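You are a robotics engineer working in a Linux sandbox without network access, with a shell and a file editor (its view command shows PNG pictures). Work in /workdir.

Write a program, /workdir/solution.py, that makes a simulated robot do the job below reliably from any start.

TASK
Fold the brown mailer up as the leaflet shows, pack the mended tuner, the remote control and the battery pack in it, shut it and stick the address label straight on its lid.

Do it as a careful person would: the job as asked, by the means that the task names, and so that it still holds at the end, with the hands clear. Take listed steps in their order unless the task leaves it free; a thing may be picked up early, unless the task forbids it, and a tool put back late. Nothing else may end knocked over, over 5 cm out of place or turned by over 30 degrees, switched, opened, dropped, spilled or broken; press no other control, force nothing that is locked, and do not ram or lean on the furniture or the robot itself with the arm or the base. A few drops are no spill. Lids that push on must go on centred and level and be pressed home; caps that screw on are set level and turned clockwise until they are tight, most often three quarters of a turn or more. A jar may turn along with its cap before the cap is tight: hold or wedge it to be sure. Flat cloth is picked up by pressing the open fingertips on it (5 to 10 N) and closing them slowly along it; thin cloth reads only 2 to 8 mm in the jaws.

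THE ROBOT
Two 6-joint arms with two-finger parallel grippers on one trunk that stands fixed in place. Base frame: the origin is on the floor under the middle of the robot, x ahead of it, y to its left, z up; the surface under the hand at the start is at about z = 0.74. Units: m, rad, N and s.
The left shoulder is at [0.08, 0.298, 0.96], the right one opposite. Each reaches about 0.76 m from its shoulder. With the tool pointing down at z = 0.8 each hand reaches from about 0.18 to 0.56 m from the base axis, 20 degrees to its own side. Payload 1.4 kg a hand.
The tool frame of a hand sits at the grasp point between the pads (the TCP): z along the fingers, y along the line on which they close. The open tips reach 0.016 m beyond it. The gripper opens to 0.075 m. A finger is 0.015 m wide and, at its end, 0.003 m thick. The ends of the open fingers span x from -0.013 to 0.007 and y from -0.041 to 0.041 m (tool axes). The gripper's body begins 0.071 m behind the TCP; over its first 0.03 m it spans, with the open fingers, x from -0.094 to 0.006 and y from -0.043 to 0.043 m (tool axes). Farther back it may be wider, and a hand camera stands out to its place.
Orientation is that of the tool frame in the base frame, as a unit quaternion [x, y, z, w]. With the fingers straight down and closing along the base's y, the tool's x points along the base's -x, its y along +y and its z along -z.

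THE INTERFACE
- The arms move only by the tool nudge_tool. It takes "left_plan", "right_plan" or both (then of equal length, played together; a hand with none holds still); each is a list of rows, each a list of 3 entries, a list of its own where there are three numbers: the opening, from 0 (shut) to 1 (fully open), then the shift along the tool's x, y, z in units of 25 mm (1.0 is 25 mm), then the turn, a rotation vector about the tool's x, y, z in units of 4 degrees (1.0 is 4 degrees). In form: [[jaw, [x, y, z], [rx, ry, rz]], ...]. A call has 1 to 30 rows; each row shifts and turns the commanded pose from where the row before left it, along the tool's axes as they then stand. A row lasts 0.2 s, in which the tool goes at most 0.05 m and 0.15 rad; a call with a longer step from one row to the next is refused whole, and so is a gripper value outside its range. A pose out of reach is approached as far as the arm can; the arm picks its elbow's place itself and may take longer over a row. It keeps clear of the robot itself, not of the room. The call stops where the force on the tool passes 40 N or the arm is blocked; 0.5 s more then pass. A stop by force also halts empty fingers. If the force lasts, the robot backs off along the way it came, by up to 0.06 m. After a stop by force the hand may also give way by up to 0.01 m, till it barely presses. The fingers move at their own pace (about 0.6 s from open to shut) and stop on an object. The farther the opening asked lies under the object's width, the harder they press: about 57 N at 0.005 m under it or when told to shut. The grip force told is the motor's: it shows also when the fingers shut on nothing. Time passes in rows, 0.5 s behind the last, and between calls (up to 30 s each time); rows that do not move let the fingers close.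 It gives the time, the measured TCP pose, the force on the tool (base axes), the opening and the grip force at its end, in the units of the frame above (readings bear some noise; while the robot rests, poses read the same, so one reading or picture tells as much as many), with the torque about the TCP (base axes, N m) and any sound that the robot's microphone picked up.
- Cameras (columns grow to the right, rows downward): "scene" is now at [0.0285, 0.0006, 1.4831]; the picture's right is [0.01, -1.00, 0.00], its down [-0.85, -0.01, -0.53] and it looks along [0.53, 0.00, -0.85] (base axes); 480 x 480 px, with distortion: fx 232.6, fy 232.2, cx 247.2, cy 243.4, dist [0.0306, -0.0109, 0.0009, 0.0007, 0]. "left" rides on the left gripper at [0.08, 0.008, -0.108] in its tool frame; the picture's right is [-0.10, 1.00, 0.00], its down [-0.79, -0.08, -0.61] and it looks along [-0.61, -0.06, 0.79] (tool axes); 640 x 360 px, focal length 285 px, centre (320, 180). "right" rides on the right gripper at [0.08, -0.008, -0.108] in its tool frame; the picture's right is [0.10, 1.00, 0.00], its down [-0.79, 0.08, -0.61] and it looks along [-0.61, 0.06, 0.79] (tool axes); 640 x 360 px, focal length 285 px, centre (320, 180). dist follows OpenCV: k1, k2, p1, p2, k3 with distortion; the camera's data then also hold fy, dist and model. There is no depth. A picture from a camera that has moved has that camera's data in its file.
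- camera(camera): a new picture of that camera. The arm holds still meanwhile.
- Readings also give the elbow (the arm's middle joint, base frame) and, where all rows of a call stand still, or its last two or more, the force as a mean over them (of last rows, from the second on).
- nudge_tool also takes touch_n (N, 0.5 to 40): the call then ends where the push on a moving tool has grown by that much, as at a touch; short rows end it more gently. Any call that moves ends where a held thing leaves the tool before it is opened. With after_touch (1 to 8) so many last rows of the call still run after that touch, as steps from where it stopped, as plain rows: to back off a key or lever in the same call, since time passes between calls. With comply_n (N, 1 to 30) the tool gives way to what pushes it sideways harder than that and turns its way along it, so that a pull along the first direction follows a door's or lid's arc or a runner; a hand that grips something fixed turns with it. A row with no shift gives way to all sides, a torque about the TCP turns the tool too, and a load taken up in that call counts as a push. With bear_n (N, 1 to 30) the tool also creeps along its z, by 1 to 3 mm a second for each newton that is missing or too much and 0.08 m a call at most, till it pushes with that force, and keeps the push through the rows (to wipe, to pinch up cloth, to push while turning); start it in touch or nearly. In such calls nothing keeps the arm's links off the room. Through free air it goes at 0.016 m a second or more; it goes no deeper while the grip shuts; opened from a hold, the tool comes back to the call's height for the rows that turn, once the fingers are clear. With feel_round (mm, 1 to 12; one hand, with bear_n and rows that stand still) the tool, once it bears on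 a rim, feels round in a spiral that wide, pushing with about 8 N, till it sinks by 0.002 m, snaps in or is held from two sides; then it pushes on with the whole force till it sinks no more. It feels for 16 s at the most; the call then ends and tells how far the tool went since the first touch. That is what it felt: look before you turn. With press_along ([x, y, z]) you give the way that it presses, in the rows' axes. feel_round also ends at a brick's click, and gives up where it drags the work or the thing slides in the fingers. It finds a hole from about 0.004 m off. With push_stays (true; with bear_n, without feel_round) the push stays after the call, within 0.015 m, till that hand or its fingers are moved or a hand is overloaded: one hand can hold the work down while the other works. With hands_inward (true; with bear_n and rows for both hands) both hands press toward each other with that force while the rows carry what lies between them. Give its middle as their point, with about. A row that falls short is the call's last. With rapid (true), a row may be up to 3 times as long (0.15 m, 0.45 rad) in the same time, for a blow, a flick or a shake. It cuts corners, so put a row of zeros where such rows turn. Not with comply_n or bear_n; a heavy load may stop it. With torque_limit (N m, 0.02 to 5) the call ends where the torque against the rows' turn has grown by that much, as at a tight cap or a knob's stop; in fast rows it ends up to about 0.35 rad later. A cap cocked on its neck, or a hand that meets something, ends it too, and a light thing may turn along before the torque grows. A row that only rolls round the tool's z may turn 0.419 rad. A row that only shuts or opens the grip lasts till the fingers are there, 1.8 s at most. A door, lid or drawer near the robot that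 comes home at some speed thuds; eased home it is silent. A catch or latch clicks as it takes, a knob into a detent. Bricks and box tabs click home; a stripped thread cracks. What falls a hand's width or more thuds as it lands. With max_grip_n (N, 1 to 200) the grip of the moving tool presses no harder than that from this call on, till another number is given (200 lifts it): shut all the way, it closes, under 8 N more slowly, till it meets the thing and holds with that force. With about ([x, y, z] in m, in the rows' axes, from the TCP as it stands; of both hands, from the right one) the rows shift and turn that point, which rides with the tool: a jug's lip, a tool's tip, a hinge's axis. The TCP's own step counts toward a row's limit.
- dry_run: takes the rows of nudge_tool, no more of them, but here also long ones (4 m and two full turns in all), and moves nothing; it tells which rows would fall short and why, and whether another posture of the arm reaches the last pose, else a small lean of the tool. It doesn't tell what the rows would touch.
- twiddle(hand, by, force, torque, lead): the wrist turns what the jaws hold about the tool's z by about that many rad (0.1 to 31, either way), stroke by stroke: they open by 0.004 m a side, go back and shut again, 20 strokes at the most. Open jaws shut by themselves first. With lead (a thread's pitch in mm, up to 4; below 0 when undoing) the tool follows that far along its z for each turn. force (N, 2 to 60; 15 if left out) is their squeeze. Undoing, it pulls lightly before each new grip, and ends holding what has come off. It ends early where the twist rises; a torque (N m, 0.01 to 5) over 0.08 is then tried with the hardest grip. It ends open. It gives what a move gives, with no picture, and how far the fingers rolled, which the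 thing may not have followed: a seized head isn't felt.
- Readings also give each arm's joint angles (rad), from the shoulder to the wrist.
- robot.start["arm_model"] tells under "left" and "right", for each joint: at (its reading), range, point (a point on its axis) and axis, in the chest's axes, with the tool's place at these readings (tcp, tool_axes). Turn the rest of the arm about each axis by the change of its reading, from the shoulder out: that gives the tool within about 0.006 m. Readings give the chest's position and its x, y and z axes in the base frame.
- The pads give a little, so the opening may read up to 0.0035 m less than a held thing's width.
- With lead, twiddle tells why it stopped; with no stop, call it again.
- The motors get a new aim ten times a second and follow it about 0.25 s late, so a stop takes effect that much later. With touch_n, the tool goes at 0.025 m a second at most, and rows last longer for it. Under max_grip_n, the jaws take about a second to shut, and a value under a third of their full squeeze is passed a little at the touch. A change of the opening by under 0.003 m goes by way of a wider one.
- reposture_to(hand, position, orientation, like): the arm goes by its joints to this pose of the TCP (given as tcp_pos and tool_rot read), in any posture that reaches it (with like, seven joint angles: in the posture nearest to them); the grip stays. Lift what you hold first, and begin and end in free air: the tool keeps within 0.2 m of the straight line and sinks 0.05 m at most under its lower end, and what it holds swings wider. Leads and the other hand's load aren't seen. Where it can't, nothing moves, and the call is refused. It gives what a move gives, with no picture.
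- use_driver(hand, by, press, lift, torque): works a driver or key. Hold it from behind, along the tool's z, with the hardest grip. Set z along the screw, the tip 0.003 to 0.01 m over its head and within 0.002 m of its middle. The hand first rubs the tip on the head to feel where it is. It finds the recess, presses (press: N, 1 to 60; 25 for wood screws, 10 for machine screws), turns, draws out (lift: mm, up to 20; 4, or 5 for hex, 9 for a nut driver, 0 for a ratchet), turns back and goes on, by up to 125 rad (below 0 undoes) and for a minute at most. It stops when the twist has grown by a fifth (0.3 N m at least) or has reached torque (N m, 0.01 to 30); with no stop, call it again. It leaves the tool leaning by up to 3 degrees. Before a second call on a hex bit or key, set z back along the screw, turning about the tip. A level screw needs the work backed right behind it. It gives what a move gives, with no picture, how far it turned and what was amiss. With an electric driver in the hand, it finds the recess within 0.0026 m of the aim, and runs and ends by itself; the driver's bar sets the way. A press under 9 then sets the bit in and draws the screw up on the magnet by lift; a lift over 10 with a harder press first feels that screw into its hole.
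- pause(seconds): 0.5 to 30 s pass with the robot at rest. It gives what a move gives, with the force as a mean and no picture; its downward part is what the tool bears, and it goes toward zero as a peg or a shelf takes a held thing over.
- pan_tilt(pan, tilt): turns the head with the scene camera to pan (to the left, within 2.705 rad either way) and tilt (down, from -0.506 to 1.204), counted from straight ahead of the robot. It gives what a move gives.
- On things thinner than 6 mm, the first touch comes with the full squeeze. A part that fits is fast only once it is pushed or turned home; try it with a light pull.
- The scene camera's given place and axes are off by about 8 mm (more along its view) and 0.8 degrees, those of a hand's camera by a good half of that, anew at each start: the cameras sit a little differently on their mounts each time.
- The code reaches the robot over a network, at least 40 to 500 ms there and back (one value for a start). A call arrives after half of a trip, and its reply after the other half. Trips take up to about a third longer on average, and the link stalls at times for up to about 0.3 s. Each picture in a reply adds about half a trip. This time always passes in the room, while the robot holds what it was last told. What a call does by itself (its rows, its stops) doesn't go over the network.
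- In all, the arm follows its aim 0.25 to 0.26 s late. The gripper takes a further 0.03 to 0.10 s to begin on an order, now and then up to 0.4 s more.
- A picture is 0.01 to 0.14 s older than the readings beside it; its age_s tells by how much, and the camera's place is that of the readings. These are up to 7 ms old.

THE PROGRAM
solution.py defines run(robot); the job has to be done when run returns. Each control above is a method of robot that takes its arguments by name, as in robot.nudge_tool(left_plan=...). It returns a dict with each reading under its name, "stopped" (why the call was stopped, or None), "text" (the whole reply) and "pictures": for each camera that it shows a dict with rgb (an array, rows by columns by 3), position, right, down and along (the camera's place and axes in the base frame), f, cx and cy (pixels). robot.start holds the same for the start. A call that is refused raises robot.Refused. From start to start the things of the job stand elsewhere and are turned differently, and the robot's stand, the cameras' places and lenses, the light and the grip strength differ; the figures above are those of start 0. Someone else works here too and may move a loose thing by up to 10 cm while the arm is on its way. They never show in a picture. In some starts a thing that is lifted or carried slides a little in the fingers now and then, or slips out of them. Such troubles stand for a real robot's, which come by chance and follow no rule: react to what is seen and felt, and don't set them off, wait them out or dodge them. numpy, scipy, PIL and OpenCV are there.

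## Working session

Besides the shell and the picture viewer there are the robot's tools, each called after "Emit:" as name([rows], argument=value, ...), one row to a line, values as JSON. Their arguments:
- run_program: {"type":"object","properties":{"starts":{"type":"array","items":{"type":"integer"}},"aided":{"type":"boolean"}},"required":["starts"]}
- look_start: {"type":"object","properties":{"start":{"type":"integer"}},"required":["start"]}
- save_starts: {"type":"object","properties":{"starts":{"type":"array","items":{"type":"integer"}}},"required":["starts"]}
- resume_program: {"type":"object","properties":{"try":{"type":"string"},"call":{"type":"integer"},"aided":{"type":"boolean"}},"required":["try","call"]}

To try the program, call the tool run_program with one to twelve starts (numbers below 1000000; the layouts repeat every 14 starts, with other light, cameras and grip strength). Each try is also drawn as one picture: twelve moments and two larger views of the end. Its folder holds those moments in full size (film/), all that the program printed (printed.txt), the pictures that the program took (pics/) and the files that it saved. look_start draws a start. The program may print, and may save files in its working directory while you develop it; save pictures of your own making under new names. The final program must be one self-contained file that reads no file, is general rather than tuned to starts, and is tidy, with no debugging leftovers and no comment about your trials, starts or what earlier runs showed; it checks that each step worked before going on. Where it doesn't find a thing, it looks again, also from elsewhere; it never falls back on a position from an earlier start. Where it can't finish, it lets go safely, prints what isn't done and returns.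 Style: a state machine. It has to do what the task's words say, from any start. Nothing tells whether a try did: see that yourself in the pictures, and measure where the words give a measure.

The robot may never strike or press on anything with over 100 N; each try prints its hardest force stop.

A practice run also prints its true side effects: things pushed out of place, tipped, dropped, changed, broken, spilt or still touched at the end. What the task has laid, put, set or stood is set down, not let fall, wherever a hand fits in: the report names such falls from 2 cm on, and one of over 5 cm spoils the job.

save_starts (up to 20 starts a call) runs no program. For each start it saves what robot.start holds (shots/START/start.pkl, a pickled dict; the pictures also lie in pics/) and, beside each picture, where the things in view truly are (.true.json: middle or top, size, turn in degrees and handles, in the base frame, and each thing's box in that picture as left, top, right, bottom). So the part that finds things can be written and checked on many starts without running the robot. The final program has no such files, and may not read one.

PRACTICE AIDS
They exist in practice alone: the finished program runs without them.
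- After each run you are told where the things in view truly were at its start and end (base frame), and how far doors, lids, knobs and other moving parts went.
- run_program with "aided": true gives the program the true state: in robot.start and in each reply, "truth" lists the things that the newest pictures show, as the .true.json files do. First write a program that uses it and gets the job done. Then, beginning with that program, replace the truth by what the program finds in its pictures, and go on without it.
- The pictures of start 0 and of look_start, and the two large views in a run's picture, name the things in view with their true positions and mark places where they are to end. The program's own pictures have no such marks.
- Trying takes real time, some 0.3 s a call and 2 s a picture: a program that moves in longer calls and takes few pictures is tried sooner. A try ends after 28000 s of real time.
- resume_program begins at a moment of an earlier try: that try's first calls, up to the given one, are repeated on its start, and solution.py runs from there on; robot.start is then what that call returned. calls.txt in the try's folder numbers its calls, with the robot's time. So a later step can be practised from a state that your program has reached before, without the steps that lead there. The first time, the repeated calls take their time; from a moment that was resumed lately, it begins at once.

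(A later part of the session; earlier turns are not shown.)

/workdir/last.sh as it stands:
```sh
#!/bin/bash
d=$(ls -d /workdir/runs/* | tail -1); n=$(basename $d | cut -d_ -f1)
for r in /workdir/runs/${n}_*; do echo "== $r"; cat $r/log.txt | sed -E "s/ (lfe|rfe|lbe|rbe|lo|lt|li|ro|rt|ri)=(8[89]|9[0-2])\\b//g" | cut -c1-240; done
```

```bash
cd /workdir && bash last.sh | cut -c1-190
```

```text
== /workdir/runs/063_start12
#240 523s grip 0.0532: box(380,-19,741) y38 t0 B=88 Lid=2 T=-1 lt=82 li=97 lw=1 | l(283,181,2)e(-2,3,-4)r(0,0,0)F(1,1,-3)
#241 529s over 0.0532: box(380,-19,741) y38 t0 F=84 B=88 Lid=2 T=-1 lt=82 li=97 lw=1 | l(10,33,117)e(-2,3,-7)r(1,0,-0)F(-0,5,-2)
#243 533s down 0.0532: box(380,-19,741) y38 t0 F=84 B=88 Lid=2 lt=82 li=97 lw=1 | l(20,32,13)e(-4,2,-1)r(1,0,-0)F(-1,0,5)
#246 536s up: box(380,-19,741) y38 t0 F=84 B=84 Lid=1 T=-1 lt=82 li=97 lw=1 | l(13,32,122)e(1,2,-1)r(1,0,-0)F(1,0,-2)
mended tuner [0.028 0.028 0.012] -90.46356461529683
#252 548s grip 0.053: box(380,-19,741) y38 t0 B=84 Lid=1 T=-1 li=97 lw=1 rw=-1 | l(387,37,4)e(-0,1,-3)r(0,0,0)F(-1,1,-1)
#254 556s over 0.053: box(380,-19,741) y38 t0 F=84 B=84 Lid=1 T=-1 lt=82 rw=-1 | l(10,-46,119)e(-2,2,-6)r(1,0,-0)F(-0,7,-2)
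#256 560s down 0.053: box(380,-19,741) y38 t0 F=84 B=84 Lid=1 lt=82 li=97 rw=-1 | l(19,-44,18)e(-5,4,3)r(1,0,-1)F(0,4,6)
#259 564s up: box(380,-19,741) y38 t0 F=84 B=84 Lid=1 T=-1 rw=-1 | l(13,-45,121)e(1,3,-4)r(1,0,0)F(1,1,-2)
battery pack [ 0.0235 -0.0454  0.011 ] -181.46356461529683
#265 576s held 0.0086: box(379,-17,742) y38 t0 F=84 B=84 Lid=2 rw=-1 | l(182,415,209)e(0,1,-1)r(1,1,-0)F(-3,-0,-1) r(6,-98,23)e(-4,1,-5)r(-0,1,-0)F(-1,2,0)
#270 585s moved: box(449,1,741) y1 t0 lt=82 li=97 lw=1 rw=-1 | l(-180,421,210)e(-0,1,-0)r(0,1,-0)F(-2,-1,-1) r(-184,-421,209)e(-4,-1,-1)r(0,1,-0)F(-3,2,-2)
```

```bash
cd /workdir; ls; ls src; wc -l src/*.py
```

```text
build.sh
clear.py
last.sh
lib.py
mock.py
mont.py
pics
runs
shots
solution.py
src
start0
t_cal.py
t_cal2.py
t_cal3.py
t_cal4.py
t_dry.py
t_rect.py
t_scene.py
v
a_motion.py
b_cam.py
c_blank.py
d_mailer.py
dev.py
e_job.py
exp1.py
exp10.py
exp11.py
exp12.py
exp13.py
exp14.py
exp15.py
exp16.py
exp17.py
exp18.py
exp19.py
exp2.py
exp20.py
exp21.py
exp22.py
exp23.py
exp24.py
exp25.py
exp26.py
exp27.py
exp28.py
exp29.py
exp3.py
exp30.py
exp31.py
exp32.py
exp33.py
exp34.py
exp35.py
exp36.py
exp37.py
exp38.py
exp39.py
exp4.py
exp40.py
exp5.py
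exp6.py
exp7.py
exp8.py
exp9.py
f_sides.py
g_lid.py
kin.py
   259 src/a_motion.py
    43 src/b_cam.py
   215 src/c_blank.py
    50 src/d_mailer.py
    87 src/dev.py
   106 src/e_job.py
    52 src/exp1.py
    29 src/exp10.py
    26 src/exp11.py
    16 src/exp12.py
    15 src/exp13.py
    16 src/exp14.py
    15 src/exp15.py
    28 src/exp16.py
    20 src/exp17.py
    12 src/exp18.py
    21 src/exp19.py
    54 src/exp2.py
    26 src/exp20.py
    22 src/exp21.py
    18 src/exp22.py
    29 src/exp23.py
    14 src/exp24.py
    25 src/exp25.py
    26 src/exp26.py
    22 src/exp27.py
    15 src/exp28.py
    31 src/exp29.py
    23 src/exp3.py
    10 src/exp30.py
    11 src/exp31.py
    23 src/exp32.py
    33 src/exp33.py
    13 src/exp34.py
    25 src/exp35.py
    30 src/exp36.py
    11 src/exp37.py
    19 src/exp38.py
    22 src/exp39.py
    30 src/exp4.py
    23 src/exp40.py
    37 src/exp5.py
    28 src/exp6.py
    13 src/exp7.py
    32 src/exp8.py
    12 src/exp9.py
    46 src/f_sides.py
    27 src/g_lid.py
    45 src/kin.py
  1805 total
```

```bash
cd /workdir; cat src/a_motion.py src/b_cam.py src/d_mailer.py
```

```text
import re

import cv2
import numpy as np
from scipy import ndimage
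from scipy.optimize import least_squares
from scipy.spatial.transform import Rotation

# ---------------------------------------------------------------- geometry

X, Y, Z = np.eye(3)
HANDS = ("left", "right")
DOWN = np.diag([-1.0, 1.0, -1.0])
TIP = np.array([0.0, 0.0, 0.016])  # end of the fingers in the tool frame
JAW_MAX = 0.075


def vec(*v):
    return np.array(v, float)


def unit(v):
    return np.asarray(v, float) / np.linalg.norm(v)


def expm(w):
    return cv2.Rodrigues(np.asarray(w, float))[0]


def logm(R):
    return Rotation.from_matrix(R).as_rotvec()


def rot(axis, deg):
    return expm(unit(axis) * np.radians(deg))


def sind(deg):
    return np.sin(np.radians(deg))


def cosd(deg):
    return np.cos(np.radians(deg))


def wrap(deg, period=360.0):
    return (deg + period / 2) % period - period / 2


def ori(yaw=0.0, pitch=0.0, roll=0.0):
    """Fingers down, leaned by pitch toward the heading yaw, then rolled about themselves."""
    return rot(Z, yaw) @ rot(Y, -pitch) @ DOWN @ rot(Z, roll)


def newton_step(misses, x, size=1e-5):
    """One Gauss-Newton step toward the least squares of misses(x)."""
    r = misses(x)
    J = np.array([misses(x + size * e) - r for e in np.eye(len(x))]).T / size
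    return x - np.linalg.lstsq(J, r, rcond=None)[0]


class Failed(Exception):
    """A step did not work."""


# ---------------------------------------------------------------- arms

JOINTS = [0, 1, 3, 4, 5, 6]
STIFFNESS = vec(80, 80, 80, 10, 10, 10)  # N m / rad
LAG = vec(0, 0, 0, 0.45, 0.45, 0.45)  # rows by which the wrist follows later than the arm
PLAY = np.radians([0.22, 0.09, 0.0, 0.04, 0.09, 0.08])  # by which a link trails its motor
# An arm's errors: link angles minus motor readings (6), shift of the tool (3), shift and turn of the camera's mount (6).
ERROR_GUESS = np.r_[np.radians([0.0, 0.0, 0.4, 0.0, 0.0, 0.0]), np.zeros(9)]
ERROR_SPREAD = np.r_[np.radians([0.5, 0.5, 0.5, 3.0, 3.0, 3.0]), [0.002] * 3, [0.004] * 3, [0.008] * 3]
MIDDLE_POSTURE = vec(0.0, 0.55, 1.5, 0.9, 1.57, 0.0)
LIMIT_MARGIN = 0.10


class Pose:
    """Where the fingertips are to be, the opening, and the force that they are to exert."""

    def __init__(self, p, R, jaw=0.0, push=(0, 0, 0)):
        self.p, self.R, self.jaw, self.push = np.array(p, float), R, jaw, np.array(push, float)

    def but(self, by=(0, 0, 0), jaw=None, push=(0, 0, 0)):
        return Pose(self.p + by, self.R, self.jaw if jaw is None else jaw, push)

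    def toward(self, other, s):
        return Pose(self.p + s * (other.p - self.p), self.R @ expm(s * logm(self.R.T @ other.R)),
                    self.jaw + s * (other.jaw - self.jaw), self.push + s * (other.push - self.push))


class Arm:
    def __init__(self, start, hand):
        model, chest = start["arm_model"][hand], np.array(start["chest position"])
        self.hand = hand
        self.side = 1 if hand == "left" else -1
        self.q0 = np.array(model["at"])[JOINTS]
        self.limits = np.array(model["range"])[JOINTS] + [LIMIT_MARGIN, -LIMIT_MARGIN]
        self.limits[2, 0] = 0.42  # the elbow stays bent
        self.points = np.array(model["point"])[JOINTS] + chest
        self.axes = np.array([unit(model["axis"][j]) for j in JOINTS])
        self.R0 = Rotation.from_matrix(np.array(model["tool_axes"]).T).as_matrix()
        self.p0 = np.array(model["tcp"]) + chest + self.R0 @ TIP
        self.read(start)
        self.sent = Pose(self.p0 - self.R0 @ TIP, self.R0, self.width)
        self.way = np.zeros(6)
        self.set_errors(ERROR_GUESS)
        self.miss = 0.0
        self.q_goal = self.drawn = self.q.copy()
        self.goal = Pose(*self.true_fk(self.q)[:2], self.width)

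    def read(self, reply):
        self.q = np.array(reply[self.hand + "_joint angles"])[JOINTS]
        self.width = reply[self.hand + "_gripper_width"]
        self.force = np.array(reply[self.hand + "_ft_force"])

    def aim_is_reading(self, reply):
        self.sent = Pose(reply[self.hand + "_tcp_pos"], Rotation.from_quat(reply[self.hand + "_tool_rot"]).as_matrix(), self.sent.jaw)

    def fk(self, q):
        """Fingertip place, tool axes and Jacobian as the robot itself reckons them."""
        R, t = np.eye(3), np.zeros(3)
        points, axes = np.zeros((6, 3)), np.zeros((6, 3))
        for i in range(6):
            points[i], axes[i] = R @ self.points[i] + t, R @ self.axes[i]
            R = R @ expm(self.axes[i] * (q[i] - self.q0[i]))
            t = points[i] - R @ self.points[i]
        p = R @ self.p0 + t
        a, r = axes.T, (p - points).T
        return p, R @ self.R0, np.concatenate([a[[1, 2, 0]] * r[[2, 0, 1]] - a[[2, 0, 1]] * r[[1, 2, 0]], a])

    def set_errors(self, errors):
        self.errors, self.offset, self.mount = errors, errors[:6], errors[9:]
        self.shift = errors[6:9] + self.fk(MIDDLE_POSTURE)[0] - self.fk(MIDDLE_POSTURE + self.offset)[0]

    def true_fk(self, q):
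        p, R, J = self.fk(q + self.offset)
        return p + self.shift, R, J

    def solve(self, p, R, q=None):
        """Joint readings that bring the fingertips to a pose, and by how much they miss it."""
        q = (self.q_goal if q is None else q).copy()
        weight = vec(1, 1, 1, 0.1, 0.1, 0.1)
        for _ in range(60):
            pc, Rc, J = self.true_fk(q)
            e = weight * np.r_[p - pc, logm(R @ Rc.T)]
            J = weight[:, None] * J
            dq = np.linalg.solve(J.T @ J + 2e-5 * np.eye(6), J.T @ e)
            stuck = ((q <= self.limits[:, 0]) & (dq < 0)) | ((q >= self.limits[:, 1]) & (dq > 0))
            if stuck.any():
                J[:, stuck] = 0
                dq = np.linalg.solve(J.T @ J + 2e-5 * np.eye(6), J.T @ e)
            if np.abs(dq).max() < 1e-4:
                break
            q = np.clip(q + dq * min(1.0, 0.3 / np.abs(dq).max()), *self.limits.T)
        return q, np.linalg.norm(e)

    def friction(self, q):
        """How far each joint trails its aim (rad); the shoulder's share grows with its load."""
        shoulder = np.clip(0.0165 + 0.016 * np.sin(q[1]), 0.010, 0.031)
        return vec(0.005, shoulder, 0.0175, 0.015, 0.0125, 0.0125) + PLAY

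    @property
    def now(self):
        return Pose(*self.true_fk(self.q - PLAY * self.way)[:2], self.goal.jaw)

    def aims(self, poses, lead):
        """Aims for a run of poses; each joint's aim leads by its friction and by the push asked for."""
        aims = []
        if not self.goal.push.any():
            self.drawn = self.q - PLAY * self.way
        for pose in poses:
            q, miss = self.solve(pose.p, pose.R)
            self.miss = max(self.miss, miss)
            give = self.fk(q)[2][:3].T @ pose.push / STIFFNESS
            change = q + 0.2 * give - self.drawn
            moving = np.abs(change) > 0.002
            self.way = np.where(moving, np.sign(change), self.way)
            self.drawn = self.drawn + change * moving
            aim = np.clip(q + lead * self.way * self.friction(q) + give + LAG * (q - self.q_goal), *(self.limits + [-0.03, 0.03]).T)
            p, R, _ = self.fk(aim)
            aims.append(Pose(p - R @ TIP, R, pose.jaw))
            self.q_goal, self.goal = q, pose
        return aims

    def row(self, aim):
        shift = self.sent.R.T @ (aim.p - self.sent.p)
        turn = np.degrees(logm(self.sent.R.T @ aim.R))
        self.sent = aim
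        return [float(np.clip(aim.jaw / JAW_MAX, 0, 1)), (shift / 0.025).tolist(), (turn / 4).tolist()]


def between(first, keys, shift, turn, load=np.inf):
    """Fills in steps between keys, each {arm: Pose}, so that none is longer than the bounds."""
    last, steps = dict(first), []
    for key in keys:
        n = 1
        for arm, pose in key.items():
            was = last[arm]
            size = max(np.linalg.norm(pose.p - was.p) / shift, np.linalg.norm(logm(was.R.T @ pose.R)) / turn,
                       np.linalg.norm(pose.push - was.push) / load)
            n = max(n, int(np.ceil(size - 1e-6)))
        steps += [{arm: was.toward(key.get(arm, was), i / n) for arm, was in last.items()} for i in range(1, n + 1)]
        last.update(key)
    return steps


class Body:
    def __init__(self, robot):
        self.robot = robot
        self.arms = {hand: Arm(robot.start, hand) for hand in HANDS}
        self.left, self.right = self.arms["left"], self.arms["right"]
        self.reply = robot.start

    def take(self, reply):
        self.reply = reply
        for arm in self.arms.values():
            arm.read(reply)
            if "commanded pose is now the measured one" in reply["text"]:
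                arm.aim_is_reading(reply)
        for arm in self.arms.values():
            if arm.hand + " hand out of reach" in reply["text"]:
                self.agree_on_aim(arm)

    def agree_on_aim(self, arm):
        """After a row has fallen short the robot's aim is unknown: it is set to where the hand is."""
        arm.aim_is_reading(self.reply)
        try:
            self.take(self.robot.reposture_to(hand=arm.hand, position=self.reply[arm.hand + "_tcp_pos"],
                                              orientation=self.reply[arm.hand + "_tool_rot"], like=self.reply[arm.hand + "_joint angles"]))
        except self.robot.Refused as refusal:
            print("The hand's aim could not be set:", refusal)

    def move(self, *keys, speed=0.12, rest=1, lead=1.0, **options):
        """Goes through keys, each {arm: Pose}; the arms of one key arrive together."""
        arms = [arm for arm in self.arms.values() if any(arm in key for key in keys)]
        steps = between({arm: arm.goal for arm in arms}, keys, 0.2 * speed, min(0.1, 0.02 + speed), min(2.5, 40 * speed))
        steps += steps[-1:] * rest
        for i in range(0, len(steps), 26):
            aims = zip(*[arm.aims([step[arm] for step in steps[i:i + 26]], lead) for arm in arms])
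            self.play([dict(zip(arms, aim)) for aim in aims], options)

    def play(self, aims, options):
        """Sends aims as rows. A stop because the fingers lost touch is passed over; any other one fails the step."""
        while aims:
            before = {arm: arm.sent for arm in self.arms.values()}
            aims = between({arm: arm.sent for arm in aims[0]}, aims, 0.049, 0.148)
            plans = {arm.hand + "_plan": [arm.row(aim[arm]) for aim in aims[:30]] for arm in aims[0]}
            self.take(self.robot.nudge_tool(**plans, **options))
            stop = re.search(r"stopped in row (\d+).*left the tool", self.reply["text"])
            if stop:
                aims = [{**before, **aim} for aim in aims[int(stop[1]) - 1:]]
            elif self.reply["stopped"]:
                for arm in self.arms.values():
                    arm.q_goal, arm.goal = arm.q.copy(), arm.now
                raise Failed("the arms were stopped: " + str(self.reply["stopped"]))
            else:
                aims = aims[30:]


# ---------------------------------------------------------------- pictures

class View:
    """A picture with its camera; p and R (columns right, down, along) may be corrected afterwards."""

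    def __init__(self, picture):
        self.rgb = np.asarray(picture["rgb"], np.uint8)
        self.p = np.array(picture["position"], float)
        self.R = Rotation.from_matrix(np.array([picture[k] for k in ("right", "down", "along")]).T).as_matrix()
        self.f = vec(picture["f"], picture.get("fy", picture["f"]))
        self.c = vec(picture["cx"], picture["cy"]) - 0.5
        self.dist = np.array(picture.get("dist", np.zeros(5)), float)
        self.size = self.rgb.shape[1::-1]

    def project(self, points, p=None, R=None):
        local = (np.asarray(points) - (self.p if p is None else p)) @ (self.R if R is None else R)
        depth = np.maximum(local[..., 2], 1e-3)
        x, y = np.clip(local[..., 0] / depth, -2, 2), np.clip(local[..., 1] / depth, -2, 2)
        k1, k2, p1, p2, _ = self.dist
        r2 = np.minimum(x * x + y * y, 2.5)
        gain = 1 + k1 * r2 + k2 * r2 * r2
        xd = x * gain + 2 * p1 * x * y + p2 * (r2 + 2 * x * x)
        yd = y * gain + p1 * (r2 + 2 * y * y) + 2 * p2 * x * y
        return np.stack([xd, yd], -1) * self.f + self.c

    def rays(self, pixels):
        K = np.array([[self.f[0], 0, self.c[0]], [0, self.f[1], self.c[1]], [0, 0, 1]])
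        xy = cv2.undistortPoints(np.asarray(pixels, float).reshape(-1, 1, 2), K, self.dist).reshape(-1, 2)
        return np.c_[xy, np.ones(len(xy))] @ self.R.T

    def on_level(self, pixels, z):
        rays = self.rays(pixels)
        return self.p + rays * ((z - self.p[2]) / rays[:, 2:])

    def inside(self, pixels, margin=0):
        return ((pixels >= margin) & (pixels <= np.array(self.size) - 1 - margin)).all(-1)

    def warp(self, points, image=None):
        """The picture's colours at a grid of points."""
        uv = self.project(points).astype(np.float32)
        return cv2.remap(self.rgb if image is None else image, uv[..., 0], uv[..., 1], cv2.INTER_LINEAR)


# ---------------------------------------------------------------- the mailer as it folds

def panel_table():
    """Each panel's parent, hinge point, hinge axis and outline, all on the flat blank. Paired panels are (name, side)."""
    def both_sides(*half):
        return list(half) + [(u, -v) for u, v in half[::-1]]

    table = {"floor": (None, (0, 0), Y, both_sides((-0.064, 0.103), (0.064, 0.103))),
             "front": ("floor", (-0.064, 0), Y, both_sides((-0.064, 0.1005), (-0.137, 0.1005))),
             "back": ("floor", (0.064, 0), -Y, both_sides((0.064, 0.1005), (0.1377, 0.1005))),
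             "lid": ("back", (0.1377, 0), -Y, both_sides((0.1377, 0.092), (0.262, 0.092))),
             "tuck": ("lid", (0.262, 0), -Y, both_sides((0.262, 0.088), (0.305, 0.088), (0.323, 0.08), (0.3295, 0.062)))}
    for s in (1, -1):
        def add(name, parent, hinge, *outline):
            table[name, s] = (parent, (0, s * hinge), s * X, [(u, s * v) for u, v in outline])

        for name, t in (("front", -1), ("back", 1)):
            ear = (0.067, 0.1005), (0.067, 0.157), (0.071, 0.161), (0.119, 0.161), (0.133, 0.136), (0.1346, 0.1005)
            add(name + " ear", name, 0.1005, *[(t * u, v) for u, v in ear])
        add("outer", "floor", 0.103, (-0.0653, 0.103), (-0.0653, 0.1766), (0.0653, 0.1766), (0.0653, 0.103))
        add("top", ("outer", s), 0.1766, (-0.061, 0.1766), (-0.061, 0.1833), (0.061, 0.1833), (0.061, 0.1766))
        add("inner", ("top", s), 0.1833, (-0.061, 0.1833), (-0.058, 0.254), (0.058, 0.254), (0.061, 0.1833))
        add("wing", "lid", 0.092, (0.141, 0.092), (0.165, 0.132), (0.193, 0.157), (0.232, 0.157), (0.2554, 0.092))
    return {name: (parent, vec(*hinge, CARD / 2), axis, np.array([(u, v, CARD / 2) for u, v in outline]))
            for name, (parent, hinge, axis, outline) in table.items()}


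PANELS = panel_table()


def placement(panel, folds):
    """The turn and shift that take a panel from the flat blank to where the folds (degrees by panel) put it."""
    parent, hinge, axis, _ = PANELS[panel]
    if parent is None:
        return np.eye(3), np.zeros(3)
    R, t = placement(parent, folds)
    turn = rot(axis, folds.get(panel, 0.0))
    return R @ turn, t + R @ (hinge - turn @ hinge)


def folded(panel, folds, points):
    R, t = placement(panel, folds)
    return np.asarray(points, float) @ R.T + t


def crease_moment(deg, length):
    """The moment (N m) with which a crease of some length resists its first folding."""
    return 1.1 * length * np.clip(deg / 10, 0, 1)
```

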